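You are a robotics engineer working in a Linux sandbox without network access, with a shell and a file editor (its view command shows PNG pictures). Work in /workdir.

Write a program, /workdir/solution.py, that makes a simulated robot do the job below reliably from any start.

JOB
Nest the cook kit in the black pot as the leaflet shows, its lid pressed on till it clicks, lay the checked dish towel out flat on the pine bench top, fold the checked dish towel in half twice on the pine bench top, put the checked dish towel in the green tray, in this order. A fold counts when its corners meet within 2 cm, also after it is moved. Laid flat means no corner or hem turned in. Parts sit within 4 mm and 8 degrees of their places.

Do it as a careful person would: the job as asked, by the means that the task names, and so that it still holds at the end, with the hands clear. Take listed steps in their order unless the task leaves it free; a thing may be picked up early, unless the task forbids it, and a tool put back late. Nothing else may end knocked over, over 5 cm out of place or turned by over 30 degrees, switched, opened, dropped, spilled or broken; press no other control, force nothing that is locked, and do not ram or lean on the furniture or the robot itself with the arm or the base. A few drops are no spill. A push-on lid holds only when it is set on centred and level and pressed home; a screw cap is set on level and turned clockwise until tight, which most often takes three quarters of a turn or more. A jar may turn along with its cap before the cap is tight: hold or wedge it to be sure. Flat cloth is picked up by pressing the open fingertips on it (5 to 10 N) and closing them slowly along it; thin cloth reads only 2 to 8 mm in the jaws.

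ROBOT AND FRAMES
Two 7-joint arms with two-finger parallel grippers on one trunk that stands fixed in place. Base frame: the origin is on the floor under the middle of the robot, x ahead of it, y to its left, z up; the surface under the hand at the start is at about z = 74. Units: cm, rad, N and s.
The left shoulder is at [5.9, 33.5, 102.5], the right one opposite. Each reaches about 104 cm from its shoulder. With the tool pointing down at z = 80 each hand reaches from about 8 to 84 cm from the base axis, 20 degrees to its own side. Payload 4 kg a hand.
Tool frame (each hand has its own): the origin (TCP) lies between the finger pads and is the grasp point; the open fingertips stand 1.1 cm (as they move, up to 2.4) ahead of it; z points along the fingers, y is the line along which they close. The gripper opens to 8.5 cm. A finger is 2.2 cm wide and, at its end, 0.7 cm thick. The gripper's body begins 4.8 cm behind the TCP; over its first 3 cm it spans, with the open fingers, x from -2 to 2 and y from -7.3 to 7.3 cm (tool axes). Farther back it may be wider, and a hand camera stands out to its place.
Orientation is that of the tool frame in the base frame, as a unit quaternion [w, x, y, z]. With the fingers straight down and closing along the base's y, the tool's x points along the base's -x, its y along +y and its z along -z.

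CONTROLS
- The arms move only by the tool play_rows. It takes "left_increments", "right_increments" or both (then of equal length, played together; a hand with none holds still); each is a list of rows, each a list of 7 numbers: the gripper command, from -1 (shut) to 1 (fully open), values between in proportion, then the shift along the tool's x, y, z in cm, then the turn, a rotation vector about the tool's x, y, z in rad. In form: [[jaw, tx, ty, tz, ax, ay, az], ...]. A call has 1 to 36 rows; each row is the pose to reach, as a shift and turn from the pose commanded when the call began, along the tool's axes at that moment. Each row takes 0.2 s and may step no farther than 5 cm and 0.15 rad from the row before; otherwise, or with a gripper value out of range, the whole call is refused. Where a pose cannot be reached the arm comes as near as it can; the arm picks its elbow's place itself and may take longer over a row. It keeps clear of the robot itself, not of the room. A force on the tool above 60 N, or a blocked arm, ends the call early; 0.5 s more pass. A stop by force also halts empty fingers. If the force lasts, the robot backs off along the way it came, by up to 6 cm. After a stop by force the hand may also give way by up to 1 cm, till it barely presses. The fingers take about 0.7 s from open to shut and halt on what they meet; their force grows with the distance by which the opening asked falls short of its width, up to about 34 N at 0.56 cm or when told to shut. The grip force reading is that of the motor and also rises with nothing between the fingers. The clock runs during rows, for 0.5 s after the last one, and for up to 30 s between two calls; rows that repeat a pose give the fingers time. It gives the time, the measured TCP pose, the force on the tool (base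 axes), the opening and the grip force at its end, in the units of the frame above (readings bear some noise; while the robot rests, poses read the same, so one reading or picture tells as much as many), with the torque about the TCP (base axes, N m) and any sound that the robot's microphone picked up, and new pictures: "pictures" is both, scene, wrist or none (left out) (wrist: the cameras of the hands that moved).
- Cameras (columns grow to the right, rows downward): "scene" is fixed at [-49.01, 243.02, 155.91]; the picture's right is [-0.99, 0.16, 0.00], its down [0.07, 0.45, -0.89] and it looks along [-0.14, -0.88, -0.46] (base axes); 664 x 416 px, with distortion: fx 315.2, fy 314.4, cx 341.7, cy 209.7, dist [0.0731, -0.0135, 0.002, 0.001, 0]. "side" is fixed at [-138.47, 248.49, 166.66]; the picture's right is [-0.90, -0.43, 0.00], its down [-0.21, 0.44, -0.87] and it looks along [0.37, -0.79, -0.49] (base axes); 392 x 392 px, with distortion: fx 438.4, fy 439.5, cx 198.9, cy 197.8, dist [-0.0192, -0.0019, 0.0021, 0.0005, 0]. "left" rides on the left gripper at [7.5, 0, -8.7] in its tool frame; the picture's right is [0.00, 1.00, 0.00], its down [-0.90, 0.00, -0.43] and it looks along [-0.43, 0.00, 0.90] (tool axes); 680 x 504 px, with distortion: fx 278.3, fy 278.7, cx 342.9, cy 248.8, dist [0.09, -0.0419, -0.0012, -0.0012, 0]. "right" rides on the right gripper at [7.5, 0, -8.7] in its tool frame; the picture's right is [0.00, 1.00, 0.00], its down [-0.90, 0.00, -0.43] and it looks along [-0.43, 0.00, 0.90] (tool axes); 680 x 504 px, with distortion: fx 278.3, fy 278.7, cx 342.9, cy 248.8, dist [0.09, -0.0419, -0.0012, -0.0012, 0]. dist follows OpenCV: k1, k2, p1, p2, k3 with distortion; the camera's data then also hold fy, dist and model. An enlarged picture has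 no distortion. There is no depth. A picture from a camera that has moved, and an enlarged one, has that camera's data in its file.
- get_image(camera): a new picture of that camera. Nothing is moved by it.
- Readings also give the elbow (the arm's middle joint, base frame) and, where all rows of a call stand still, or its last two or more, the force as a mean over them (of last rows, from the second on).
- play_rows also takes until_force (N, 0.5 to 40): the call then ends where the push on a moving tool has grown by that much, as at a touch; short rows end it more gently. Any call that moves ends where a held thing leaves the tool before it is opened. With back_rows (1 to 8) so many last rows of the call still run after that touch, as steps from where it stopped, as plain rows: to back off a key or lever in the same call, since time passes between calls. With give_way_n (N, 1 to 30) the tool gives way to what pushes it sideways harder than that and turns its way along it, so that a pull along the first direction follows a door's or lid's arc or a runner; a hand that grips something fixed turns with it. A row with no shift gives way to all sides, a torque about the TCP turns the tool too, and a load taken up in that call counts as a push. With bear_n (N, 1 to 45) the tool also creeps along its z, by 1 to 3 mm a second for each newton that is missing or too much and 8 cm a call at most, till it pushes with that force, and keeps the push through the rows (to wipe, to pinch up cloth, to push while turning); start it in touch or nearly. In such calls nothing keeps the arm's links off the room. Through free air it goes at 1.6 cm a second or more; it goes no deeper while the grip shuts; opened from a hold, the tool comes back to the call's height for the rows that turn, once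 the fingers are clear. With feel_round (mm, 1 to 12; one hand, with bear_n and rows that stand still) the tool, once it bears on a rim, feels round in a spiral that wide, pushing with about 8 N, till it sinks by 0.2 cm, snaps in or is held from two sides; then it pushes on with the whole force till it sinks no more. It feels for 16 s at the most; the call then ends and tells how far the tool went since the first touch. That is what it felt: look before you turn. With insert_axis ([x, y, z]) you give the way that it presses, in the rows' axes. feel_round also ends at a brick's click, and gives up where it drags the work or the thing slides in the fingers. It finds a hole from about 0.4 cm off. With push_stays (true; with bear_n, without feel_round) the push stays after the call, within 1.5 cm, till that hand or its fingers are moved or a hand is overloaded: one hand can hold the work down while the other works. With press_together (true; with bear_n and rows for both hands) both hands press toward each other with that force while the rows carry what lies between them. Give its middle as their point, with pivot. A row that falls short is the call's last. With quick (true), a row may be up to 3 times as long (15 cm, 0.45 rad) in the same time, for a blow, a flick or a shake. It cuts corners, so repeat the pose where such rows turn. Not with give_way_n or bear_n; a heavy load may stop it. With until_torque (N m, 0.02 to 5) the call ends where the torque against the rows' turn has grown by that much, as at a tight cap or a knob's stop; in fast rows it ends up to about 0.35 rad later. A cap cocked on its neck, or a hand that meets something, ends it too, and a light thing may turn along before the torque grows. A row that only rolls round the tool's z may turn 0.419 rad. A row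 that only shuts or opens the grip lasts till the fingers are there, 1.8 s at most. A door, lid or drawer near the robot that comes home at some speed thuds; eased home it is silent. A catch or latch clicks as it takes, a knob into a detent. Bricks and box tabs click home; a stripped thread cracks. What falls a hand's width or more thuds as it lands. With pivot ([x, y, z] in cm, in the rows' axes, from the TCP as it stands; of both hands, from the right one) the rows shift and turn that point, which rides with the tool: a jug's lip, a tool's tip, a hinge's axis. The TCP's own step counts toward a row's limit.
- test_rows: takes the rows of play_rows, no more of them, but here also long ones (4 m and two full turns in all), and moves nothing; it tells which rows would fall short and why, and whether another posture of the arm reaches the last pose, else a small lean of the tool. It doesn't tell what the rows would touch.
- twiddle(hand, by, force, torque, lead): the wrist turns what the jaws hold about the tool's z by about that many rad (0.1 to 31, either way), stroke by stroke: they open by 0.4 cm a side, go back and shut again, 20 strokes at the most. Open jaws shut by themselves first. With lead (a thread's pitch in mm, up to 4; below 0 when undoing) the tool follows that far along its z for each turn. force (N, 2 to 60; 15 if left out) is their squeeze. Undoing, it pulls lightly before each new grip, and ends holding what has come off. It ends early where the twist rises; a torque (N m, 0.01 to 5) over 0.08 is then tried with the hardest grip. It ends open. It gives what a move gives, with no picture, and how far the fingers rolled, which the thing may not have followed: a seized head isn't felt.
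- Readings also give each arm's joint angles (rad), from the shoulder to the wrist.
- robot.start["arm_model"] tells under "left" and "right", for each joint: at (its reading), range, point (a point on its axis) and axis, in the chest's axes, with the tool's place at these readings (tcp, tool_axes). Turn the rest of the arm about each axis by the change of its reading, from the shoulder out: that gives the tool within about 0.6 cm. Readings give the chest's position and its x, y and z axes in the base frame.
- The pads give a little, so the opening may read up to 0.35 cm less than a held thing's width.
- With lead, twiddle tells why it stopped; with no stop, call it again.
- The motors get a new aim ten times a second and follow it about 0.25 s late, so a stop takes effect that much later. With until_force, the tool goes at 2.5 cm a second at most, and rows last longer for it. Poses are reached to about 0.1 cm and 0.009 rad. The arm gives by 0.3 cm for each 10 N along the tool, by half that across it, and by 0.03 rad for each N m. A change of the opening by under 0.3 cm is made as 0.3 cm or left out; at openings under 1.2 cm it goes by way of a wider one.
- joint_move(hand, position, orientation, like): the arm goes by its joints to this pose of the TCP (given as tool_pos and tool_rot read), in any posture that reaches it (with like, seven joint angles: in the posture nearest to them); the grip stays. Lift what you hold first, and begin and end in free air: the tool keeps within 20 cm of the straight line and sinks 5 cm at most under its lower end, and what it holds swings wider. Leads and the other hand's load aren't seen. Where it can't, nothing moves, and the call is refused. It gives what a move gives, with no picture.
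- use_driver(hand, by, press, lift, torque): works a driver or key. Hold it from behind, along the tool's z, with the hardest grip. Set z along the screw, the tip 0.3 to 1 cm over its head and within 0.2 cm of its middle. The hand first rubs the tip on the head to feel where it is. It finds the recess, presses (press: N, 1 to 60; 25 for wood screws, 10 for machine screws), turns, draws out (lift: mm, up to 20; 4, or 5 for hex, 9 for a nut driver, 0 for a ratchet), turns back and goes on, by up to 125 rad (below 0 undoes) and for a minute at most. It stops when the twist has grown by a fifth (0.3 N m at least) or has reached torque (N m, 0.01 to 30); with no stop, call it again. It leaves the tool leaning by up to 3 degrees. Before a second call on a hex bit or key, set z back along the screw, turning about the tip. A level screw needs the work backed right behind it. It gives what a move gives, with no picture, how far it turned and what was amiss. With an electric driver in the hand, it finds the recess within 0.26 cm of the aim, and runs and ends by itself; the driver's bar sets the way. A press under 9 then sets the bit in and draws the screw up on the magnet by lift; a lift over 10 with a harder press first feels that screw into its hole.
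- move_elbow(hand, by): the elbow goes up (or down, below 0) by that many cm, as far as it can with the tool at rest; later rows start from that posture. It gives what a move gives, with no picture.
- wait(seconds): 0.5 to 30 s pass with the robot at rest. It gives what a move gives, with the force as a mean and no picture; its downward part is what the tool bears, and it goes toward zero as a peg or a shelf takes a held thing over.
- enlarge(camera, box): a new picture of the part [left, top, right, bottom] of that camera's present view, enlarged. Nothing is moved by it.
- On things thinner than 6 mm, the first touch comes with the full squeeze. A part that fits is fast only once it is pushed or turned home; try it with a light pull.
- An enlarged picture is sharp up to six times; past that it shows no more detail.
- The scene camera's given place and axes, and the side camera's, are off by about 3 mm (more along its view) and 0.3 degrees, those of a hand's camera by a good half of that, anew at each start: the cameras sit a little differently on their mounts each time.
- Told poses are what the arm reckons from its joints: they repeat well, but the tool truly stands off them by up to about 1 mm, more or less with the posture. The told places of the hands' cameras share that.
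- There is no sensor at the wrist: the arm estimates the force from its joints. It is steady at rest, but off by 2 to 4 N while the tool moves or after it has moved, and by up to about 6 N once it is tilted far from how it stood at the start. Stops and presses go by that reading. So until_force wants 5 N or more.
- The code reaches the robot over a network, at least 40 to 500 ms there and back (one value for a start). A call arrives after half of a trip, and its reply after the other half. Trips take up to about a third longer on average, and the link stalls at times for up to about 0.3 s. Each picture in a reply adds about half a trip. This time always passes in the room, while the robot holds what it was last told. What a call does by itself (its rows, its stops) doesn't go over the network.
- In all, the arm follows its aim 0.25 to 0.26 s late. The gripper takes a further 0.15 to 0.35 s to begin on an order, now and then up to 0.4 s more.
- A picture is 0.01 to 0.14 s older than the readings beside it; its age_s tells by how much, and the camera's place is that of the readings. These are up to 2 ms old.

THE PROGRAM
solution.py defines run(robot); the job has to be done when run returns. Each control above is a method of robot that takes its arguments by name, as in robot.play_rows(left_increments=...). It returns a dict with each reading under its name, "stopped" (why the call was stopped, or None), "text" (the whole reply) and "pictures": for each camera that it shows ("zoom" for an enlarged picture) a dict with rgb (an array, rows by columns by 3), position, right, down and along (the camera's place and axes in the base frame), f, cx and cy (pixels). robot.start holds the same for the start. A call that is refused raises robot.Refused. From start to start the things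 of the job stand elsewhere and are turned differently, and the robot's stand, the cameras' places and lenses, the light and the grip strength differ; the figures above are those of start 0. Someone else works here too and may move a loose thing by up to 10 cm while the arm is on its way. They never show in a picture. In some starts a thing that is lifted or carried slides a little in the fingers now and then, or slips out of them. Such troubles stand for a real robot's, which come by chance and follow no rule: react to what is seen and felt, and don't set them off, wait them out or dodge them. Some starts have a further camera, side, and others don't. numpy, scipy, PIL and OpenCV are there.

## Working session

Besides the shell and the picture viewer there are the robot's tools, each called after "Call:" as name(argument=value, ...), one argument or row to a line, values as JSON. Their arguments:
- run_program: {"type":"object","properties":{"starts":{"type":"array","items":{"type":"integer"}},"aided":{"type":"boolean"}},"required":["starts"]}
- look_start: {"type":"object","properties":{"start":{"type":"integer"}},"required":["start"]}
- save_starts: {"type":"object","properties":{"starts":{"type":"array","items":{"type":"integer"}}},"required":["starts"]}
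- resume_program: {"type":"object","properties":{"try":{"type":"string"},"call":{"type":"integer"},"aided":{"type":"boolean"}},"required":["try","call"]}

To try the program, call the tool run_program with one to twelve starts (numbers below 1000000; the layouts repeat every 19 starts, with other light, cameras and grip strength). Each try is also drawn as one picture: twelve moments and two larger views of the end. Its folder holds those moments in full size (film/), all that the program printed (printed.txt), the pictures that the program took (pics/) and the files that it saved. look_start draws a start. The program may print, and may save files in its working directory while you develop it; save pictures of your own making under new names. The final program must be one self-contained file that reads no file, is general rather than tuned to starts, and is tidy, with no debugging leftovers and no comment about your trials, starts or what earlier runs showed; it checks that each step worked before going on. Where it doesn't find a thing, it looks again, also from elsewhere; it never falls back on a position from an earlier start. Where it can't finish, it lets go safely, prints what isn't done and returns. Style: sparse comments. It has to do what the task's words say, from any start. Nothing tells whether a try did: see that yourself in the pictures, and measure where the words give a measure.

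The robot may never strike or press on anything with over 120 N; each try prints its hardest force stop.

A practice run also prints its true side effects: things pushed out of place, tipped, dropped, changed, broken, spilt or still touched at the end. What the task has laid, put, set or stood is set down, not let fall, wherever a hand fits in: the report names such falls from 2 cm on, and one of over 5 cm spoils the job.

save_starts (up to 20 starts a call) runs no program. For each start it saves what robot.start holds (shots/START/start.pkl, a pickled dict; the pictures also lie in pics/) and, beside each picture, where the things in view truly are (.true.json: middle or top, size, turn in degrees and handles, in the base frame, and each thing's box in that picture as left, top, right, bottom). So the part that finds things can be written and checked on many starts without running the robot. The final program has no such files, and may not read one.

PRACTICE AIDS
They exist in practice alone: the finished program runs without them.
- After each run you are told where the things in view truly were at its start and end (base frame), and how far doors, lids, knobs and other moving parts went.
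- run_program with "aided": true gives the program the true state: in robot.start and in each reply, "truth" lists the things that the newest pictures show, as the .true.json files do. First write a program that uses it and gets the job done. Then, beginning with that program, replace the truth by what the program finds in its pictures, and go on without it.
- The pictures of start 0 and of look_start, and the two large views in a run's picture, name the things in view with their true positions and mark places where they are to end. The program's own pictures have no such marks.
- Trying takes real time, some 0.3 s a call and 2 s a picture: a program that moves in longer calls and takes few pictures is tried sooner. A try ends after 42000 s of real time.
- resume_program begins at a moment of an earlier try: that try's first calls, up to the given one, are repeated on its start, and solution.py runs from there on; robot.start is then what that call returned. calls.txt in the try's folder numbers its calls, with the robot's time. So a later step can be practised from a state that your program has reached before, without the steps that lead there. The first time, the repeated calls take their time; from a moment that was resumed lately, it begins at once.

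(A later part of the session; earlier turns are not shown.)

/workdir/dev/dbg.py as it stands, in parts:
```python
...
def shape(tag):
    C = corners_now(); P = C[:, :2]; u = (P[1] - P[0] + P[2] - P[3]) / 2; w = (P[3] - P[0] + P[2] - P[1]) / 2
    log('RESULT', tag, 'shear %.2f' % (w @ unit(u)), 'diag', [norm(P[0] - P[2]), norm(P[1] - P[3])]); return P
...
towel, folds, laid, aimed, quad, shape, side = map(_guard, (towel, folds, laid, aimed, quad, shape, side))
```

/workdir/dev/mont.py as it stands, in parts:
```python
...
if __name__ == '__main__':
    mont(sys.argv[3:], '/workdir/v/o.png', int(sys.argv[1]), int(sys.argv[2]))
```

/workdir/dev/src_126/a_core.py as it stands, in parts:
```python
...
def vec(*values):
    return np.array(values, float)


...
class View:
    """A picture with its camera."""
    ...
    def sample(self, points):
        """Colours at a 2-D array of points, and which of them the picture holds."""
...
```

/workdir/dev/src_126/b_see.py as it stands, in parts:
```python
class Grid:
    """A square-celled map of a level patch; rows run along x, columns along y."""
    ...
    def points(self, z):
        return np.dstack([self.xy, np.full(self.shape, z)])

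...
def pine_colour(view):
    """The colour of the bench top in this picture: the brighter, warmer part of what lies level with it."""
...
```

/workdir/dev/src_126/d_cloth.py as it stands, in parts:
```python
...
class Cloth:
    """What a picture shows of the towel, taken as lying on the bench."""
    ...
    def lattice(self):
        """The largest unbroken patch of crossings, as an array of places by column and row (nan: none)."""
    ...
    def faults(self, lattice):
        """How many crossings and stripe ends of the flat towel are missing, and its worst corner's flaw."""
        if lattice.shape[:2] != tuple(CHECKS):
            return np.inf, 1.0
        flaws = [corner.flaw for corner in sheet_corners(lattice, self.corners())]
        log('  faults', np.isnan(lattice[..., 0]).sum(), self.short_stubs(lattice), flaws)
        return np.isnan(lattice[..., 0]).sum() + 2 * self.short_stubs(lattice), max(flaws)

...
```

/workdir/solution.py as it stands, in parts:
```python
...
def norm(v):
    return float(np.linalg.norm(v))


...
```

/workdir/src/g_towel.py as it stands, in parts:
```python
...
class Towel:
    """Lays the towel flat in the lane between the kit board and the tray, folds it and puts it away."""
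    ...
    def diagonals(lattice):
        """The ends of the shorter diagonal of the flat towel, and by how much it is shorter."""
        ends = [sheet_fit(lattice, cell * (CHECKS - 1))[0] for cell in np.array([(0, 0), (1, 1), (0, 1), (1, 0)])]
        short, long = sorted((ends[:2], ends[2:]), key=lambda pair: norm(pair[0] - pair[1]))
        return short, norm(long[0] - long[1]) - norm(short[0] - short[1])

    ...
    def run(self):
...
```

Call:
run_program(
  starts=[200,201,202,203,204,205,206,207,208,209,210,211],
)

```text
start 200: the program ran to its end; ended at 740 s after 360 calls; force stops 0; side effects: none; picture: runs/127_start200/film.png
truly, at the start (base frame, cm): windscreen ring middle [62.5, 23.5, 77.7], turned -90.0 degrees; brass dish middle [42.5, 22.7, 75.9], turned 88.0 degrees; purple can stove middle [51.5, 24.5, 77.2], turned -90.0 degrees; orange flame cover middle [51.8, 9.2, 76.7], turned 11.0 degrees; white fuel measure middle [50.5, 16.2, 75.7], turned -90.0 degrees; billy lid middle [41.3, 10.0, 76.3], turned -90.0 degrees; checked dish towel middle [61.7, -18.7, 76.1], its own corners [[62.0, -32.3, 74.1], [56.5, -22.7, 74.1], [66.5, -8.5, 74.1], [73.3, -15.3, 74.2]], 22% lying open; pine bench top top [71.5, -20.5, 74.0], turned 90.0 degrees; camp tray top [52.7, -47.8, 74.4], turned -100.0 degrees; cook kit board middle [52.5, 16.0, 75.0], turned -90.0 degrees; black billy pot middle [62.3, 8.8, 78.8], turned -90.0 degrees; green tray middle [52.7, -47.8, 75.5], turned -100.0 degrees
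truly, at the end (base frame, cm): windscreen ring middle [62.6, 8.8, 78.0], turned -90.0 degrees; brass dish middle [62.5, 8.8, 76.2], turned 89.0 degrees; purple can stove middle [62.5, 8.6, 77.7], turned -69.0 degrees; orange flame cover middle [62.6, 8.7, 79.7], turned 11.0 degrees; billy lid middle [62.5, 8.8, 83.4], turned -90.0 degrees; checked dish towel middle [51.1, -47.3, 74.9], its own corners [[45.2, -35.6, 74.5], [45.1, -35.8, 74.9], [44.5, -35.7, 75.2], [44.6, -35.9, 74.5]], 25% lying open; pine bench top top [71.5, -20.5, 74.0], turned 90.0 degrees; camp tray top [52.9, -47.9, 74.4], turned -100.0 degrees; cook kit board middle [52.5, 16.0, 75.0], turned -90.0 degrees; black billy pot middle [62.5, 8.8, 78.8], turned -90.0 degrees
truly, parts that move: brown kit box right side turns from 90 (shut) to 0 (open) degrees: 0 at the start, 0 to 0 on the way, 0 at the end

start 201: the program ran to its end; ended at 700 s after 325 calls; force stops 0; side effects: none; picture: runs/127_start201/film.png
truly, at the start (base frame, cm): windscreen ring middle [52.5, 32.8, 77.7], turned 109.0 degrees; brass dish middle [29.2, 30.9, 75.9], turned 162.0 degrees; purple can stove middle [41.5, 29.5, 77.2], turned -90.0 degrees; orange flame cover middle [41.3, 12.5, 76.7], turned -90.0 degrees; white fuel measure middle [51.2, 22.9, 75.7], turned -73.0 degrees; billy lid middle [31.4, 13.4, 76.3], turned -90.0 degrees; checked dish towel middle [52.0, -10.5, 76.6], its own corners [[53.3, -22.8, 74.1], [48.1, -13.0, 74.1], [60.4, 0.7, 74.1], [57.6, -11.8, 75.6]], 15% lying open; pine bench top top [61.5, -15.5, 74.0], turned 90.0 degrees; camp tray top [40.3, -44.9, 74.4], turned -87.0 degrees; black billy pot middle [52.3, 13.8, 78.8], turned -90.0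 degrees; cook kit board middle [42.5, 21.0, 75.0], turned -90.0 degrees
truly, at the end (base frame, cm): windscreen ring middle [52.6, 14.0, 78.0], turned 109.0 degrees; brass dish middle [52.5, 14.0, 76.2], turned 162.0 degrees; purple can stove middle [52.5, 14.1, 77.7], turned -90.0 degrees; orange flame cover middle [52.6, 14.2, 79.7], turned -90.0 degrees; billy lid middle [52.5, 14.0, 83.4], turned -90.0 degrees; checked dish towel middle [39.0, -44.7, 75.0], its own corners [[30.0, -34.7, 74.5], [31.3, -34.5, 75.2], [30.4, -34.1, 75.0], [30.3, -34.5, 74.6]], 25% lying open; pine bench top top [61.5, -15.5, 74.0], turned 90.0 degrees; camp tray top [40.4, -44.9, 74.4], turned -87.0 degrees; cook kit board middle [42.5, 21.0, 75.0], turned -90.0 degrees; black billy pot middle [52.5, 14.0, 78.8], turned -91.0 degrees
truly, parts that move: brown kit box right side turns from 90 (shut) to 0 (open) degrees: 0 at the start, 0 to 0 on the way, 0 at the end

start 202: the program ran to its end; ended at 1149 s after 490 calls; force stops 0; side effects: none; picture: runs/127_start202/film.png
truly, at the start (base frame, cm): windscreen ring middle [55.5, 37.1, 77.7], turned -174.0 degrees; brass dish middle [33.7, 35.8, 75.9], turned 102.0 degrees; purple can stove middle [44.7, 34.0, 77.2], turned -94.0 degrees; orange flame cover middle [46.3, 17.5, 76.7], turned -90.0 degrees; white fuel measure middle [45.5, 26.2, 75.7], turned -90.0 degrees; billy lid middle [34.4, 18.0, 76.3], turned 55.0 degrees; checked dish towel middle [53.3, -5.2, 76.7], its own corners [[54.0, -18.8, 74.1], [49.6, -7.8, 74.1], [60.1, 7.0, 74.1], [54.9, -12.3, 80.7]], 16% lying open; pine bench top top [66.5, -10.5, 74.0], turned 90.0 degrees; camp tray top [45.3, -42.5, 74.4],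 turned -94.0 degrees; cook kit board middle [47.5, 26.0, 75.0], turned -90.0 degrees; black billy pot middle [57.3, 18.8, 78.8], turned -90.0 degrees; green tray middle [45.3, -42.5, 75.5], turned -94.0 degrees
truly, at the end (base frame, cm): windscreen ring middle [57.5, 19.2, 78.0], turned -176.0 degrees; brass dish middle [57.5, 19.1, 76.2], turned 101.0 degrees; purple can stove middle [57.5, 19.1, 77.7], turned 110.0 degrees; billy lid middle [57.5, 19.2, 83.4], turned 55.0 degrees; checked dish towel middle [44.8, -42.2, 74.9], its own corners [[36.8, -31.6, 75.2], [37.5, -31.3, 75.5], [37.2, -31.5, 75.5], [36.6, -31.6, 74.5]], 25% lying open; pine bench top top [66.5, -10.5, 74.0], turned 90.0 degrees; camp tray top [45.4, -42.7, 74.4], turned -94.0 degrees; cook kit board middle [47.5, 26.0, 75.0], turned -90.0 degrees; black billy pot middle [57.5, 19.2, 78.8], turned -90.0 degrees
truly, parts that move: brown kit box right back ear turns from 90 (shut) to 0 (open) degrees: 0 at the start, 0 to 0 on the way, 0 at the end

start 203: the program ran to its end; ended at 695 s after 344 calls; force stops 0; side effects: none; picture: runs/127_start203/film.png
truly, at the start (base frame, cm): windscreen ring middle [52.5, 28.5, 77.7], turned -90.0 degrees; brass dish middle [26.6, 30.5, 75.9], turned -47.0 degrees; purple can stove middle [39.3, 26.8, 77.2], turned -107.0 degrees; orange flame cover middle [41.3, 12.5, 76.7], turned -90.0 degrees; white fuel measure middle [44.2, 20.4, 75.7], turned -86.0 degrees; billy lid middle [30.8, 12.9, 76.3], turned 93.0 degrees; checked dish towel middle [51.6, -13.9, 76.4], its own corners [[53.5, -25.6, 74.1], [47.8, -17.7, 74.1], [56.8, -3.5, 74.1], [55.4, -19.2, 78.4]], 18% lying open; pine bench top top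 [61.5, -15.5, 74.0], turned 90.0 degrees; camp tray top [40.3, -46.8, 74.4], turned -95.0 degrees; cook kit board middle [42.5, 21.0, 75.0], turned -90.0 degrees; black billy pot middle [52.3, 13.8, 78.8], turned -90.0 degrees; cooker leaflet middle [82.8, 75.5, 98.3], turned -90.0 degrees
truly, at the end (base frame, cm): windscreen ring middle [52.1, 13.8, 78.0], turned -91.0 degrees; brass dish middle [52.2, 13.7, 76.2], turned -48.0 degrees; purple can stove middle [52.2, 13.7, 77.7], turned -110.0 degrees; billy lid middle [52.1, 13.8, 83.4], turned 93.0 degrees; checked dish towel middle [38.1, -46.8, 75.0], its own corners [[31.0, -35.3, 75.2], [31.3, -35.8, 75.4], [31.8, -35.7, 76.0], [32.0, -36.8, 74.5]], 26% lying open; pine bench top top [61.5, -15.5, 74.0], turned 90.0 degrees; camp tray top [40.3, -46.7, 74.4], turned -95.0 degrees; cook kit board middle [42.5, 21.0, 75.0], turned -90.0 degrees; black billy pot middle [52.1, 13.8, 78.8], turned -90.0 degrees
truly, parts that move: brown kit box right side turns from 90 (shut) to 0 (open) degrees: 0 at the start, 0 to 0 on the way, 0 at the end

start 204: the program ran to its end; ended at 1999 s after 858 calls; force stops 0; side effects: none; picture: runs/127_start204/film.png
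truly, at the start (base frame, cm): windscreen ring middle [51.5, 25.9, 77.7], turned 93.0 degrees; brass dish middle [31.5, 29.0, 75.9], turned -90.0 degrees; purple can stove middle [41.5, 29.5, 77.2], turned -90.0 degrees; orange flame cover middle [41.3, 12.5, 76.7], turned -90.0 degrees; white fuel measure middle [39.1, 21.4, 75.7], turned 110.0 degrees; billy lid middle [28.4, 13.9, 76.3], turned 154.0 degrees; checked dish towel middle [53.2, -15.9, 76.5], its own corners [[55.1, -28.4, 74.1], [49.2, -21.3, 74.1], [59.3, -5.7, 74.1], [60.3, -20.3, 76.5]], 15% lying open; pine bench top top [61.5, -15.5, 74.0], turned 90.0 degrees; camp tray top [42.7, -43.9, 74.4], turned -104.0 degrees; black billy pot middle [52.3, 13.8, 78.8], turned -90.0 degrees; cook kit board middle [42.5, 21.0, 75.0], turned -90.0 degrees
truly, at the end (base frame, cm): windscreen ring middle [52.4, 13.7, 78.0], turned 93.0 degrees; brass dish middle [52.4, 13.8, 76.2], turned -90.0 degrees; purple can stove middle [52.4, 13.7, 77.7], turned -75.0 degrees; orange flame cover middle [52.5, 13.7, 79.7], turned -90.0 degrees; billy lid middle [52.4, 13.7, 83.4], turned 154.0 degrees; checked dish towel middle [41.3, -43.1, 75.4], its own corners [[36.0, -31.7, 76.5], [37.2, -31.5, 74.8], [37.0, -31.3, 74.9], [37.9, -32.0, 75.6]], 25% lying open; pine bench top top [61.5, -15.5, 74.0], turned 90.0 degrees; camp tray top [43.0, -43.7, 74.4], turned -104.0 degrees; cook kit board middle [42.5, 21.0, 75.0], turned -90.0 degrees; black billy pot middle [52.4, 13.7, 78.8], turned -90.0 degrees
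truly, parts that move: brown kit box right side turns from 90 (shut) to 0 (open) degrees: 0 at the start, 0 to 0 on the way, 0 at the end

start 205: the program ran to its end; ended at 3672 s after 1364 calls; force stops 0; side effects: none; picture: runs/127_start205/film.png
truly, at the start (base frame, cm): windscreen ring middle [53.2, 27.7, 77.7], turned -176.0 degrees; brass dish middle [26.8, 24.1, 75.9], turned 73.0 degrees; purple can stove middle [40.4, 24.3, 77.2], turned -15.0 degrees; orange flame cover middle [41.3, 7.5, 76.7], turned -90.0 degrees; white fuel measure middle [44.4, 15.7, 75.7], turned 4.0 degrees; billy lid middle [31.3, 10.0, 76.3], turned -90.0 degrees; checked dish towel middle [48.1, -12.0, 76.3], its own corners [[48.1, -25.3, 74.4], [43.9, -14.8, 74.1], [57.1, -3.4, 74.1], [52.9, -18.9, 74.2]], 19% lying open; pine bench top top [61.5, -20.5, 74.0], turned 90.0 degrees; camp tray top [42.0, -48.1, 74.4], turned -80.0 degrees; black billy pot middle [52.3, 8.8, 78.8], turned -90.0 degrees; cook kit board middle [42.5, 16.0, 75.0], turned -90.0 degrees; green tray middle [42.0, -48.1, 75.5], turned -80.0 degrees; cook kit leaflet middle [90.2, -28.8, 87.3], turned -93.0 degrees
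truly, at the end (base frame, cm): windscreen ring middle [52.2, 8.6, 78.0], turned -175.0 degrees; brass dish middle [52.3, 8.6, 76.2], turned 73.0 degrees; purple can stove middle [52.3, 8.5, 77.7], turned -29.0 degrees; orange flame cover middle [52.3, 8.5, 79.7], turned -90.0 degrees; billy lid middle [52.2, 8.6, 83.4], turned -89.0 degrees; checked dish towel middle [44.8, -22.6, 74.7], its own corners [[26.3, -36.1, 75.6], [54.9, -35.6, 74.3], [62.3, -3.8, 75.5], [29.3, -6.6, 75.1]], 66% lying open; pine bench top top [61.5, -20.5, 74.0], turned 90.0 degrees; camp tray top [42.2, -48.2, 74.4], turned -80.0 degrees; black billy pot middle [52.2, 8.6, 78.8], turned -88.0 degrees; cook kit board middle [42.5, 16.0, 75.0], turned -90.0 degrees; cook kit leaflet middle [90.2, -28.8, 87.3], turned -93.0 degrees; three-armed rotor middle [61.7, -3.0, 42.8], turned -90.0 degrees
truly, parts that move: brown kit box right side turns from 90 (shut) to 0 (open) degrees: 0 at the start, 0 to 0 on the way, 0 at the end
Not done: the towel is not folded and put in the tray.

start 206: the program ran to its end; ended at 692 s after 340 calls; force stops 0; side effects: none; picture: runs/127_start206/film.png
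truly, at the start (base frame, cm): windscreen ring middle [52.5, 28.5, 77.7], turned -90.0 degrees; brass dish middle [31.8, 30.3, 75.9], turned 138.0 degrees; purple can stove middle [43.7, 30.5, 77.2], turned -89.0 degrees; orange flame cover middle [41.3, 12.5, 76.7], turned -90.0 degrees; white fuel measure middle [40.5, 21.2, 75.7], turned -90.0 degrees; billy lid middle [31.3, 15.0, 76.3], turned -90.0 degrees; checked dish towel middle [53.6, -12.5, 76.1], its own corners [[55.5, -24.9, 74.1], [49.7, -18.3, 74.1], [57.6, -1.9, 74.1], [61.3, -15.0, 75.7]], 19% lying open; pine bench top top [61.5, -15.5, 74.0], turned 90.0 degrees; camp tray top [43.0, -43.5, 74.4], turned -80.0 degrees; cook kit board middle [42.5, 21.0, 75.0], turned -90.0 degrees; black billy pot middle [52.3, 13.8, 78.8], turned -90.0 degrees; cook kit leaflet middle [86.0, -10.8, 87.3], turned -93.0 degrees; green tray middle [43.0, -43.5, 75.5], turned -80.0 degrees
truly, at the end (base frame, cm): windscreen ring middle [52.4, 13.8, 78.0], turned -90.0 degrees; brass dish middle [52.5, 13.7, 76.2], turned 137.0 degrees; purple can stove middle [52.3, 13.7, 77.7], turned -90.0 degrees; orange flame cover middle [52.5, 13.8, 79.7], turned -90.0 degrees; billy lid middle [52.4, 13.8, 83.4], turned -90.0 degrees; checked dish towel middle [41.8, -44.3, 74.8], its own corners [[32.0, -35.2, 74.6], [32.1, -34.9, 75.1], [32.8, -34.7, 75.4], [31.7, -35.6, 74.5]], 26% lying open; pine bench top top [61.5, -15.5, 74.0], turned 90.0 degrees; camp tray top [43.1, -43.5, 74.4], turned -80.0 degrees; cook kit board middle [42.5, 21.0, 75.0], turned -90.0 degrees; black billy pot middle [52.4, 13.8, 78.8], turned -90.0 degrees
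truly, parts that move: brown kit box right side turns from 90 (shut) to 0 (open) degrees: 0 at the start, 0 to 0 on the way, 0 at the end

start 207: the program ran to its end; ended at 1709 s after 758 calls; force stops 0; side effects: none; picture: runs/127_start207/film.png
truly, at the start (base frame, cm): windscreen ring middle [56.1, 30.0, 77.7], turned 177.0 degrees; brass dish middle [35.9, 31.3, 75.9], turned 14.0 degrees; purple can stove middle [46.5, 34.5, 77.2], turned -90.0 degrees; orange flame cover middle [46.3, 17.5, 76.7], turned -90.0 degrees; white fuel measure middle [43.6, 28.2, 75.7], turned -100.0 degrees; billy lid middle [36.3, 20.0, 76.3], turned -90.0 degrees; checked dish towel middle [52.1, -9.6, 76.3], its own corners [[54.0, -23.0, 74.1], [47.8, -13.0, 74.1], [58.4, 2.4, 74.1], [56.8, -14.5, 77.8]], 18% lying open; pine bench top top [66.5, -10.5, 74.0], turned 90.0 degrees; camp tray top [44.6, -40.5, 74.4], turned -91.0 degrees; cook kit board middle [47.5, 26.0, 75.0], turned -90.0 degrees; black billy pot middle [57.3, 18.8, 78.8], turned -90.0 degrees
truly, at the end (base frame, cm): windscreen ring middle [57.6, 18.5, 78.0], turned 179.0 degrees; brass dish middle [57.3, 18.6, 76.2], turned 14.0 degrees; purple can stove middle [57.5, 18.4, 77.7], turned -89.0 degrees; orange flame cover middle [57.4, 18.5, 79.7], turned -89.0 degrees; billy lid middle [57.5, 18.5, 83.4], turned -90.0 degrees; checked dish towel middle [43.2, -40.4, 74.8], its own corners [[34.8, -29.9, 74.8], [35.0, -29.8, 75.4], [35.5, -29.7, 75.6], [36.2, -31.5, 74.5]], 26% lying open; pine bench top top [66.5, -10.5, 74.0], turned 90.0 degrees; camp tray top [44.5, -40.6, 74.4], turned -91.0 degrees; cook kit board middle [47.5, 26.0, 75.0], turned -90.0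 degrees; black billy pot middle [57.5, 18.5, 78.8], turned -90.0 degrees
truly, parts that move: brown kit box right side turns from 90 (shut) to 0 (open) degrees: 0 at the start, 0 to 0 on the way, 0 at the end; brown kit box right back ear turns from 90 (shut) to 0 (open) degrees: 0 at the start, 0 to 0 on the way, 0 at the end

start 208: the program ran to its end; ended at 660 s after 342 calls; force stops 0; side effects: none; picture: runs/127_start208/film.png
truly, at the start (base frame, cm): windscreen ring middle [53.1, 37.2, 77.7], turned -139.0 degrees; brass dish middle [30.1, 36.0, 75.9], turned 127.0 degrees; purple can stove middle [41.5, 34.5, 77.2], turned -90.0 degrees; orange flame cover middle [41.3, 17.5, 76.7], turned -90.0 degrees; white fuel measure middle [49.1, 27.2, 75.7], turned -150.0 degrees; billy lid middle [27.4, 17.7, 76.3], turned -96.0 degrees; checked dish towel middle [52.7, -5.8, 76.5], its own corners [[53.0, -19.5, 74.1], [48.3, -8.9, 74.1], [60.0, 5.4, 74.1], [53.4, -9.5, 79.6]], 17% lying open; pine bench top top [61.5, -10.5, 74.0], turned 90.0 degrees; camp tray top [42.2, -45.6, 74.4], turned -85.0 degrees; black billy pot middle [52.3, 18.8, 78.8], turned -90.0 degrees; cook kit board middle [42.5, 26.0, 75.0], turned -90.0 degrees
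truly, at the end (base frame, cm): windscreen ring middle [52.4, 18.8, 78.0], turned -139.0 degrees; brass dish middle [52.2, 18.9, 76.2], turned 128.0 degrees; purple can stove middle [52.3, 18.9, 77.7], turned -89.0 degrees; orange flame cover middle [52.4, 18.9, 79.7], turned -90.0 degrees; billy lid middle [52.3, 18.8, 83.4], turned -95.0 degrees; checked dish towel middle [40.9, -45.7, 74.8], its own corners [[31.5, -35.6, 74.9], [32.0, -35.8, 75.1], [32.4, -35.9, 75.2], [31.4, -36.2, 74.5]], 26% lying open; pine bench top top [61.5, -10.5, 74.0], turned 90.0 degrees; camp tray top [42.1, -45.7, 74.4], turned -85.0 degrees; cook kit board middle [42.5, 26.0, 75.0], turned -90.0 degrees; black billy pot middle [52.3, 18.8, 78.8], turned -91.0 degrees
truly, parts that move: brown kit box right side turns from 90 (shut) to 0 (open) degrees: 0 at the start, 0 to 0 on the way, 0 at the end

start 209: the program ran to its end; ended at 1216 s after 586 calls; force stops 0; side effects: none; picture: runs/127_start209/film.png
truly, at the start (base frame, cm): windscreen ring middle [52.5, 23.5, 77.7], turned -90.0 degrees; brass dish middle [31.0, 20.2, 75.9], turned 76.0 degrees; purple can stove middle [41.5, 24.5, 77.2], turned -90.0 degrees; orange flame cover middle [41.3, 7.5, 76.7], turned -90.0 degrees; white fuel measure middle [42.2, 14.9, 75.7], turned 149.0 degrees; billy lid middle [29.2, 8.0, 76.3], turned -14.0 degrees; checked dish towel middle [44.8, -21.9, 76.7], its own corners [[47.0, -34.4, 74.1], [41.2, -24.8, 74.1], [51.6, -10.5, 74.1], [45.3, -27.0, 80.6]], 15% lying open; pine bench top top [61.5, -20.5, 74.0], turned 90.0 degrees; camp tray top [40.0, -56.0, 74.4], turned -93.0 degrees; black billy pot middle [52.3, 8.8, 78.8], turned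 -90.0 degrees; cook kit board middle [42.5, 16.0, 75.0], turned -90.0 degrees
truly, at the end (base frame, cm): windscreen ring middle [52.4, 8.8, 78.0], turned -90.0 degrees; purple can stove middle [52.4, 8.7, 77.7], turned -72.0 degrees; billy lid middle [52.4, 8.8, 83.4], turned -14.0 degrees; checked dish towel middle [39.8, -55.1, 75.6], its own corners [[31.2, -45.4, 74.8], [33.2, -45.4, 74.5], [32.7, -45.4, 74.7], [33.0, -45.5, 74.9]], 22% lying open; pine bench top top [61.5, -20.5, 74.0], turned 90.0 degrees; camp tray top [40.2, -55.9, 74.4], turned -93.0 degrees; cook kit board middle [42.5, 16.0, 75.0], turned -90.0 degrees; black billy pot middle [52.4, 8.8, 78.8], turned -90.0 degrees
truly, parts that move: brown kit box right side turns from 90 (shut) to 0 (open) degrees: 0 at the start, 0 to 0 on the way, 0 at the end

start 210: the program ran to its end; ended at 1459 s after 684 calls; force stops 0; side effects: none; picture: runs/127_start210/film.png
truly, at the start (base frame, cm): windscreen ring middle [57.5, 28.5, 77.7], turned -90.0 degrees; brass dish middle [34.9, 32.8, 75.9], turned -20.0 degrees; purple can stove middle [45.6, 30.7, 77.2], turned 144.0 degrees; orange flame cover middle [46.3, 12.5, 76.7], turned -90.0 degrees; white fuel measure middle [48.4, 20.1, 75.7], turned -54.0 degrees; billy lid middle [34.9, 14.5, 76.3], turned 75.0 degrees; checked dish towel middle [60.3, -8.6, 76.5], its own corners [[59.9, -23.6, 74.1], [56.1, -12.4, 74.1], [66.7, 2.9, 74.1], [69.9, -8.1, 74.1]], 18% lying open; pine bench top top [66.5, -15.5, 74.0], turned 90.0 degrees; camp tray top [47.2, -41.7, 74.4], turned -76.0 degrees; black billy pot middle [57.3, 13.8, 78.8], turned -90.0 degrees; cook kit board middle [47.5, 21.0, 75.0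], turned -90.0 degrees; green tray middle [47.2, -41.7, 75.5], turned -76.0 degrees; cook kit leaflet middle [91.9, -15.1, 87.3], turned -103.0 degrees
truly, at the end (base frame, cm): windscreen ring middle [57.5, 14.0, 78.0], turned -90.0 degrees; brass dish middle [57.2, 13.9, 76.2], turned -20.0 degrees; purple can stove middle [57.6, 14.1, 77.7], turned 145.0 degrees; orange flame cover middle [57.5, 14.0, 79.7], turned -90.0 degrees; billy lid middle [57.4, 14.0, 83.4], turned 75.0 degrees; checked dish towel middle [45.8, -42.2, 74.9], its own corners [[35.1, -34.5, 75.6], [35.7, -33.4, 75.4], [35.2, -33.8, 74.5], [35.9, -33.7, 75.7]], 26% lying open; pine bench top top [66.5, -15.5, 74.0], turned 90.0 degrees; camp tray top [47.3, -42.1, 74.4], turned -77.0 degrees; cook kit board middle [47.5, 21.0, 75.0], turned -90.0 degrees; black billy pot middle [57.4, 14.0, 78.8], turned -90.0 degrees
truly, parts that move: brown kit box right side turns from 90 (shut) to 0 (open) degrees: 0 at the start, 0 to 0 on the way, 0 at the end

start 211: the program ran to its end; ended at 657 s after 341 calls; force stops 0; side effects: none; picture: runs/127_start211/film.png
truly, at the start (base frame, cm): windscreen ring middle [62.1, 37.1, 77.7], turned 12.0 degrees; brass dish middle [39.5, 33.6, 75.9], turned -15.0 degrees; purple can stove middle [49.2, 33.9, 77.2], turned -1.0 degrees; orange flame cover middle [51.3, 17.5, 76.7], turned -90.0 degrees; white fuel measure middle [50.5, 26.2, 75.7], turned -90.0 degrees; billy lid middle [38.7, 18.7, 76.3], turned -70.0 degrees; checked dish towel middle [64.3, -3.9, 76.7], its own corners [[66.1, -17.5, 74.1], [61.7, -7.4, 74.1], [70.6, 8.5, 74.1], [61.5, -8.9, 80.5]], 15% lying open; pine bench top top [71.5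, -10.5, 74.0], turned 90.0 degrees; camp tray top [49.7, -48.4, 74.4], turned -88.0 degrees; cook kit board middle [52.5, 26.0, 75.0], turned -90.0 degrees; black billy pot middle [62.3, 18.8, 78.8], turned -90.0 degrees; green tray middle [49.7, -48.4, 75.5], turned -88.0 degrees
truly, at the end (base frame, cm): windscreen ring middle [62.2, 18.4, 78.0], turned 12.0 degrees; brass dish middle [62.2, 18.4, 76.2], turned -16.0 degrees; purple can stove middle [62.3, 18.4, 77.7], turned -70.0 degrees; orange flame cover middle [62.3, 18.3, 79.7], turned -90.0 degrees; billy lid middle [62.2, 18.5, 83.4], turned -70.0 degrees; checked dish towel middle [48.1, -48.9, 75.1], its own corners [[40.5, -37.8, 74.8], [41.2, -38.2, 75.6], [40.7, -37.7, 75.1], [41.1, -37.8, 74.8]], 25% lying open; pine bench top top [71.5, -10.5, 74.0], turned 90.0 degrees; camp tray top [50.2, -48.5, 74.4], turned -88.0 degrees; cook kit board middle [52.5, 26.0, 75.0], turned -90.0 degrees; black billy pot middle [62.2, 18.5, 78.8], turned -90.0 degrees
truly, parts that move: brown kit box right side turns from 90 (shut) to 0 (open) degrees: 0 at the start, 0 to 0 on the way, 0 at the end
```

```bash
cd /workdir; cp solution.py dev/solution_127.py; ls runs/127_start205 runs/127_start205/pics | head -30; cat > dev/spread.py <<'E'
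import numpy as np, sys, itertools
def sp(c):
    c=np.array(c); 
    d2=max(np.linalg.norm((a-b)[:2]) for a,b in itertools.combinations(c,2)); d3=max(np.linalg.norm(a-b) for a,b in itertools.combinations(c,2))
    return round(d2,2), round(d3,2), [round(float(np.linalg.norm(c[i]-c[(i+1)%4])),1) for i in range(4)]
if __name__=='__main__':
    for l in sys.stdin:
        if l.strip():
            k,v=l.split(' ',1); print(k,*sp(eval(v)))
E
python3 dev/spread.py <<'E'
200 [[45.2, -35.6, 74.5], [45.1, -35.8, 74.9], [44.5, -35.7, 75.2], [44.6, -35.9, 74.5]]
201 [[30.0, -34.7, 74.5], [31.3, -34.5, 75.2], [30.4, -34.1, 75.0], [30.3, -34.5, 74.6]]
202 [[36.8, -31.6, 75.2], [37.5, -31.3, 75.5], [37.2, -31.5, 75.5], [36.6, -31.6, 74.5]]
203 [[31.0, -35.3, 75.2], [31.3, -35.8, 75.4], [31.8, -35.7, 76.0], [32.0, -36.8, 74.5]]
204 [[36.0, -31.7, 76.5], [37.2, -31.5, 74.8], [37.0, -31.3, 74.9], [37.9, -32.0, 75.6]]
206 [[32.0, -35.2, 74.6], [32.1, -34.9, 75.1], [32.8, -34.7, 75.4], [31.7, -35.6, 74.5]]
207 [[34.8, -29.9, 74.8], [35.0, -29.8, 75.4], [35.5, -29.7, 75.6], [36.2, -31.5, 74.5]]
208 [[31.5, -35.6, 74.9], [32.0, -35.8, 75.1], [32.4, -35.9, 75.2], [31.4, -36.2, 74.5]]
209 [[31.2, -45.4, 74.8], [33.2, -45.4, 74.5], [32.7, -45.4, 74.7], [33.0, -45.5, 74.9]]
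210 [[35.1, -34.5, 75.6], [35.7, -33.4, 75.4], [35.2, -33.8, 74.5], [35.9, -33.7, 75.7]]
211 [[40.5, -37.8, 74.8], [41.2, -38.2, 75.6], [40.7, -37.7, 75.1], [41.1, -37.8, 74.8]]
E
```

```text
runs/127_start205:
calls.txt
film
film.png
pics
printed.txt
solution.py

runs/127_start205/pics:
000_left.json
000_left.png
000_right.json
000_right.png
000_scene.json
000_scene.png
000_side.json
000_side.png
005_left.json
005_left.png
007_left.json
007_left.png
010_left.json
010_left.png
014_left.json
014_left.png
017_left.json
017_left.png
020_left.json
020_left.png
027_left.json
200 0.71 0.99 [0.5, 0.7, 0.7, 0.7]
201 1.32 1.49 [1.5, 1.0, 0.6, 0.4]
202 0.95 1.38 [0.8, 0.4, 1.2, 0.7]
203 1.8 1.93 [0.6, 0.8, 1.9, 1.9]
204 1.92 2.12 [2.1, 0.3, 1.3, 2.1]
206 1.42 1.68 [0.6, 0.8, 1.7, 0.5]
207 2.13 2.27 [0.6, 0.5, 2.2, 2.1]
208 1.04 1.26 [0.6, 0.4, 1.3, 0.7]
209 2.0 2.02 [2.0, 0.5, 0.4, 1.8]
210 1.25 1.39 [1.3, 1.1, 1.4, 1.1]
211 0.81 1.14 [1.1, 0.9, 0.5, 0.6]
```

View /workdir/runs/127_start205/film.png

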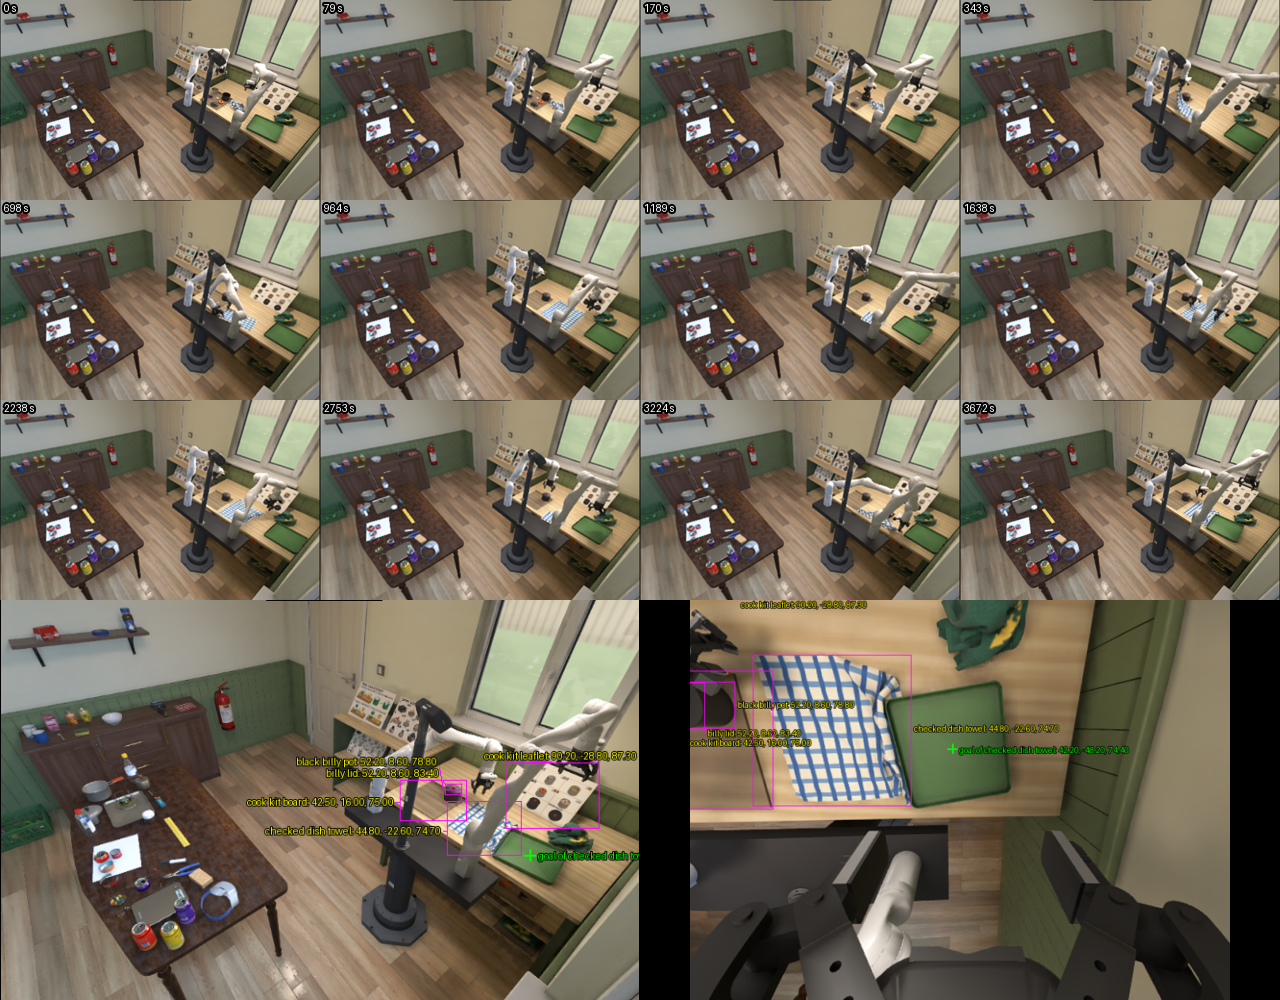

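```bash
cd /workdir && sed -n 200,230p runs/127_start205/calls.txt; ls runs/127_start205/pics/*.png | wc -l; cat runs/127_start205/pics/$(ls runs/127_start205/pics | grep json | sed -n 80p); cat dev/pick.py; nproc; ls dev
```

```text
200 444.2 s play_rows
201 447.3 s play_rows
202 449.8 s play_rows
203 451.6 s play_rows
204 455.7 s play_rows
205 460.9 s play_rows
206 462.4 s play_rows
207 462.9 s get_image
208 470.3 s play_rows
209 470.7 s get_image
210 471.4 s get_image
211 473.0 s play_rows
212 475.1 s play_rows
213 477.5 s play_rows
214 481.8 s play_rows
215 483.0 s play_rows
216 484.7 s play_rows
217 488.8 s play_rows
218 491.4 s play_rows
219 492.8 s play_rows
220 494.9 s play_rows
221 497.2 s play_rows
222 507.1 s play_rows
223 508.3 s play_rows
224 511.2 s play_rows
225 516.4 s play_rows
226 517.9 s play_rows
227 519.4 s play_rows
228 523.2 s play_rows
229 528.5 s play_rows
230 530.8 s play_rows
182
{"position": [55.49, -10.67, 93.0], "right": [-0.7097, 0.7045, 0.0045], "down": [0.6383, 0.6401, 0.4276], "along": [0.2983, 0.3063, -0.904], "f": 278.3, "cx": 342.9, "cy": 248.8, "fy": 278.7, "dist": [0.09, -0.0419, -0.0012, -0.0012, 0], "model": "radial", "age_s": 0.13}"""pick.py cols width RUN:idx,idx ..."""
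exec(open('/workdir/dev/tops.py').read().split("if __name__")[0])
w = int(sys.argv[2]); ims = []
for a in sys.argv[3:]:
    R, I = a.split(':'); K = load(R if 'start' in R else R.replace('_', '_start'))
    for i in I.split(','):
        for j in ([int(i)] if i.lstrip('-').isdigit() else [j for j, e in enumerate(K) if e['tag'] == i]):
            if K[j]['pictures']:
                im = bgr(pic(K[j])); ims.append(label(cv2.resize(im, (w, im.shape[0] * w // im.shape[1]), interpolation=cv2.INTER_AREA), f'{R} {j} {K[j]["tag"]}'))
sheet(ims, int(sys.argv[1]))
2
a_core_old.py
base0.py
bench.pkl
brief.sh
circ.py
circ2.py
crop.py
dbg.py
ears.py
f2.py
f3.py
fan.py
keep.py
kitdata.py
lg.sh
lib.py
mock.py
mont.py
pick.py
pics.py
raw.py
res.py
see.py
shear.py
solution_127.py
spread.py
src_072
src_104
src_109
src_111
src_113
src_118
src_119
src_126
st2.py
states.py
story.py
strip.py
sub.py
t.py
t_c1.py
t_c2.py
t_c3.py
t_c4.py
t_c5.py
t_c6.py
t_c7.py
t_c8.py
t_e1.py
t_e2.py
t_e3.py
t_e4.py
t_e5.py
t_f2.py
t_f3.py
t_k1.py
t_kit.py
t_p1.py
t_p2.py
t_p3.py
t_p4.py
t_p5.py
t_p6.py
t_p7.py
t_p8.py
t_pinch.py
t_s1.py
t_s2.py
t_s3.py
t_s4.py
t_s5.py
t_s6.py
t_u1.py
t_u2.py
t_u3.py
t_u4.py
t_v1.py
t_v2.py
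t_v3.py
t_v4.py
t_v5.py
t_v6.py
t_v7.py
t_w1.py
t_w2.py
t_x1.py
t_y1.py
t_z1.py
tagpics.py
tagsheet.py
tipsel.py
tops.py
truth.py
xlib.py
zooms.py
```

```bash
cd /workdir && cat > dev/clean.py <<'E'
"""clean.py RUN E B [t0 t1]: list the pictures of a clean run with what the program sees in them; sheet in v/o.png"""
import sys, json, glob, os, numpy as np, cv2
sys.path.insert(0,'/workdir')
import importlib.util
spec=importlib.util.spec_from_file_location('S', os.environ.get('SOL','/workdir/dev/solution_127.py')); S=importlib.util.module_from_spec(spec); spec.loader.exec_module(S)
def load(run):
    d='/workdir/runs/'+run.replace('_','_start')
    T={int(l.split()[0]):float(l.split()[1]) for l in open(d+'/calls.txt') if l[0].isdigit()}
    out=[]
    for f in glob.glob(d+'/pics/*.png'):
        n,c=os.path.basename(f)[:-4].split('_')[:2]
        if c not in('left','right') or int(n)==0: continue
        p=json.load(open(f[:-4]+'.json')); p['file']=f; p['n']=int(n); p['cam']=c; p['t']=T.get(int(n),0)
        out.append(p)
    return sorted(out,key=lambda p:p['n'])
def view(p):
    q=dict(p); q['rgb']=cv2.imread(p['file'])[...,::-1]; return S.View(q)
def pines(P):
    return {c:S.pine_colour(view(next(p for p in P if p['cam']==c))) for c in('left','right')}
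def label(im,t):
    im=np.ascontiguousarray(im); cv2.putText(im,t,(2,12),0,0.42,(0,0,0),3); cv2.putText(im,t,(2,12),0,0.42,(255,255,255),1); return im
def sheet(ims,cols,out='/workdir/v/o.png'):
    while len(ims)%cols: ims.append(ims[0]*0)
    cv2.imwrite(out,np.vstack([np.hstack(ims[i:i+cols]) for i in range(0,len(ims),cols)]))
def top(p,E,B,cell=0.3,low=None,high=None,z=74.3):
    g=S.Grid(low or (E-6,B-60),high or (E+54,B+4),cell); c,s=view(p).sample(g.points(z))
    return (c*s[...,None]).astype(np.uint8)[::-1,::-1,::-1]
if __name__=='__main__':
    P=load(sys.argv[1]); E,B=float(sys.argv[2]),float(sys.argv[3]); pine=pines(P)
    t0,t1=(float(v) for v in (sys.argv[4:6] or (0,1e9)))
    ims=[]; first=next(p['t'] for p in P if p['cam']=='right')
    for p in P:
        if not max(t0,first+10)<=p['t']<=t1: continue
        z=p['position'][2]; txt=f"{p['n']} {p['t']:.0f}s {p['cam'][0]} z{z:.0f}"
        if p['cam']=='right' and z>129:
            c=S.Cloth(view(p),pine['right'],S.vec(E-4,B-64),S.vec(E+56,B+6),8.5,74.25); L=c.lattice(); f=c.faults(L)
            txt+=f" f{f[0]}/{f[1]:.2f}"
            print(txt,L.shape[:2],np.isfinite(L[...,0]).sum(), '%.1f'%S.Towel.diagonals(L)[1] if np.isfinite(f[0]) else '')
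        if z>95: ims.append(label(top(p,E,B),txt))
    sheet(ims,8)
E
python3 dev/clean.py 127_205 22 2 0 1900
```

```text
176 375s r z130 finf/1.00 (2, 4) 5 
247 586s r z130 f21/0.49 (9, 11) 88 1.0
280 670s r z130 f3/0.19 (9, 11) 98 2.0
290 696s r z130 f0/0.11 (9, 11) 99 1.1
300 720s r z130 f0/0.10 (9, 11) 99 0.5
361 894s r z130 finf/1.00 (9, 5) 44 
416 1057s r z130 f25/0.37 (9, 11) 90 0.9
440 1112s r z130 f0/0.16 (9, 11) 99 0.2
552 1388s r z130 finf/1.00 (4, 5) 20 
631 1616s r z130 finf/1.00 (8, 9) 51 
663 1703s r z130 f23/0.37 (9, 11) 90 2.1
665 1708s r z131 f23/0.37 (9, 11) 90 1.8
687 1771s r z130 f0/0.16 (9, 11) 99 0.4
696 1797s r z130 f0/0.16 (9, 11) 99 0.2
```

View /workdir/v/o.png

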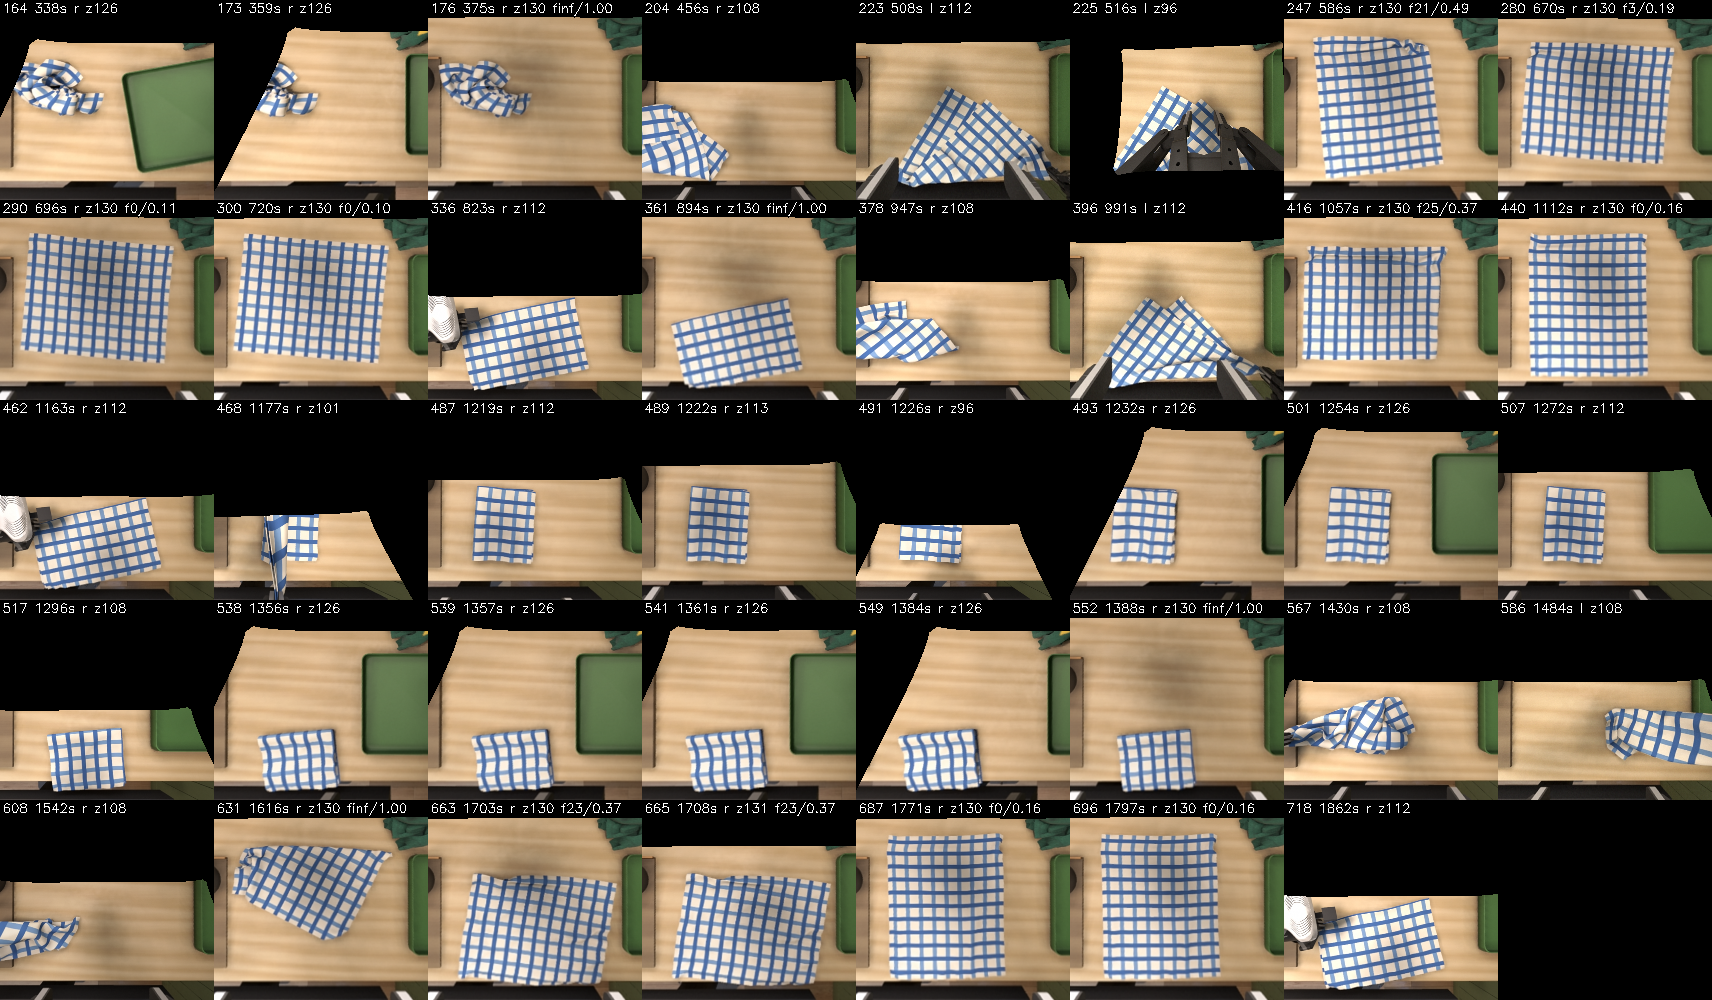

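```bash
cd /workdir && python3 dev/clean.py 127_205 22 2 1860 4000; sed -n 334,362p runs/127_start205/calls.txt | awk '{printf "%s %s %s (%.1f)\n",$1,$2,$4,$2-p; p=$2}'; echo;  sed -n 460,470p runs/127_start205/calls.txt | awk '{printf "%s %s %s (%.1f)\n",$1,$2,$4,$2-p; p=$2}'; echo; sed -n 516,538p runs/127_start205/calls.txt | awk '{printf "%s %s %s (%.1f)\n",$1,$2,$4,$2-p; p=$2}'
```

```text
742 1929s r z130 finf/1.00 (9, 5) 45 
836 2206s r z130 finf/1.00 (8, 7) 35 
894 2380s r z130 finf/1.00 (8, 11) 84 
917 2444s r z130 f22/0.37 (9, 11) 91 1.3
939 2506s r z130 f1/0.31 (9, 11) 98 1.0
948 2529s r z130 f2/0.31 (9, 11) 97 2.7
988 2640s r z130 f1/0.31 (9, 11) 98 0.6
997 2658s r z130 f0/0.13 (9, 11) 99 3.1
1007 2680s r z130 f0/0.17 (9, 11) 99 0.1
1018 2706s r z130 f0/0.16 (9, 11) 99 0.2
1128 2998s r z130 finf/1.00 (4, 5) 19 
1216 3253s r z130 finf/1.00 (7, 5) 24 
1314 3545s r z130 f3/0.30 (9, 11) 98 2.2
1323 3569s r z130 f6/0.37 (9, 11) 97 0.1
1355 3650s r z130 f0/0.26 (9, 11) 99 1.1
1364 3672s r z130 f0/0.23 (9, 11) 99 0.4
334 817.9 play_rows (817.9)
335 819.0 play_rows (1.1)
336 823.2 play_rows (4.2)
337 828.4 play_rows (5.2)
338 829.8 play_rows (1.4)
339 832.2 play_rows (2.4)
340 834.0 wait (1.8)
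341 838.6 play_rows (4.6)
342 840.8 play_rows (2.2)
343 843.1 play_rows (2.3)
344 846.5 play_rows (3.4)
345 846.9 get_image (0.4)
346 850.8 play_rows (3.9)
347 851.2 get_image (0.4)
348 852.9 play_rows (1.7)
349 855.0 play_rows (2.1)
350 857.9 play_rows (2.9)
351 866.2 play_rows (8.3)
352 867.4 play_rows (1.2)
353 871.1 play_rows (3.7)
354 872.9 play_rows (1.8)
355 876.7 play_rows (3.8)
356 882.0 play_rows (5.3)
357 884.2 play_rows (2.2)
358 885.9 play_rows (1.7)
359 890.0 play_rows (4.1)
360 892.6 play_rows (2.6)
361 894.3 play_rows (1.7)
362 898.1 play_rows (3.8)

460 1155.7 get_image (1155.7)
461 1159.5 play_rows (3.8)
462 1162.6 play_rows (3.1)
463 1164.9 play_rows (2.3)
464 1167.4 play_rows (2.5)
465 1170.1 play_rows (2.7)
466 1172.3 play_rows (2.2)
467 1174.8 play_rows (2.5)
468 1177.2 play_rows (2.4)
469 1179.1 play_rows (1.9)
470 1180.2 play_rows (1.1)

516 1292.0 play_rows (1292.0)
517 1295.6 play_rows (3.6)
518 1296.8 play_rows (1.2)
519 1298.2 play_rows (1.4)
520 1300.4 play_rows (2.2)
521 1304.0 play_rows (3.6)
522 1306.7 play_rows (2.7)
523 1308.5 wait (1.8)
524 1313.6 play_rows (5.1)
525 1314.8 play_rows (1.2)
526 1318.1 play_rows (3.3)
527 1318.5 get_image (0.4)
528 1322.8 play_rows (4.3)
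529 1323.2 get_image (0.4)
530 1324.8 play_rows (1.6)
531 1327.0 play_rows (2.2)
532 1329.4 play_rows (2.4)
533 1338.1 play_rows (8.7)
534 1339.2 play_rows (1.1)
535 1346.4 play_rows (7.2)
536 1348.3 play_rows (1.9)
537 1352.1 play_rows (3.8)
538 1355.8 play_rows (3.7)
```

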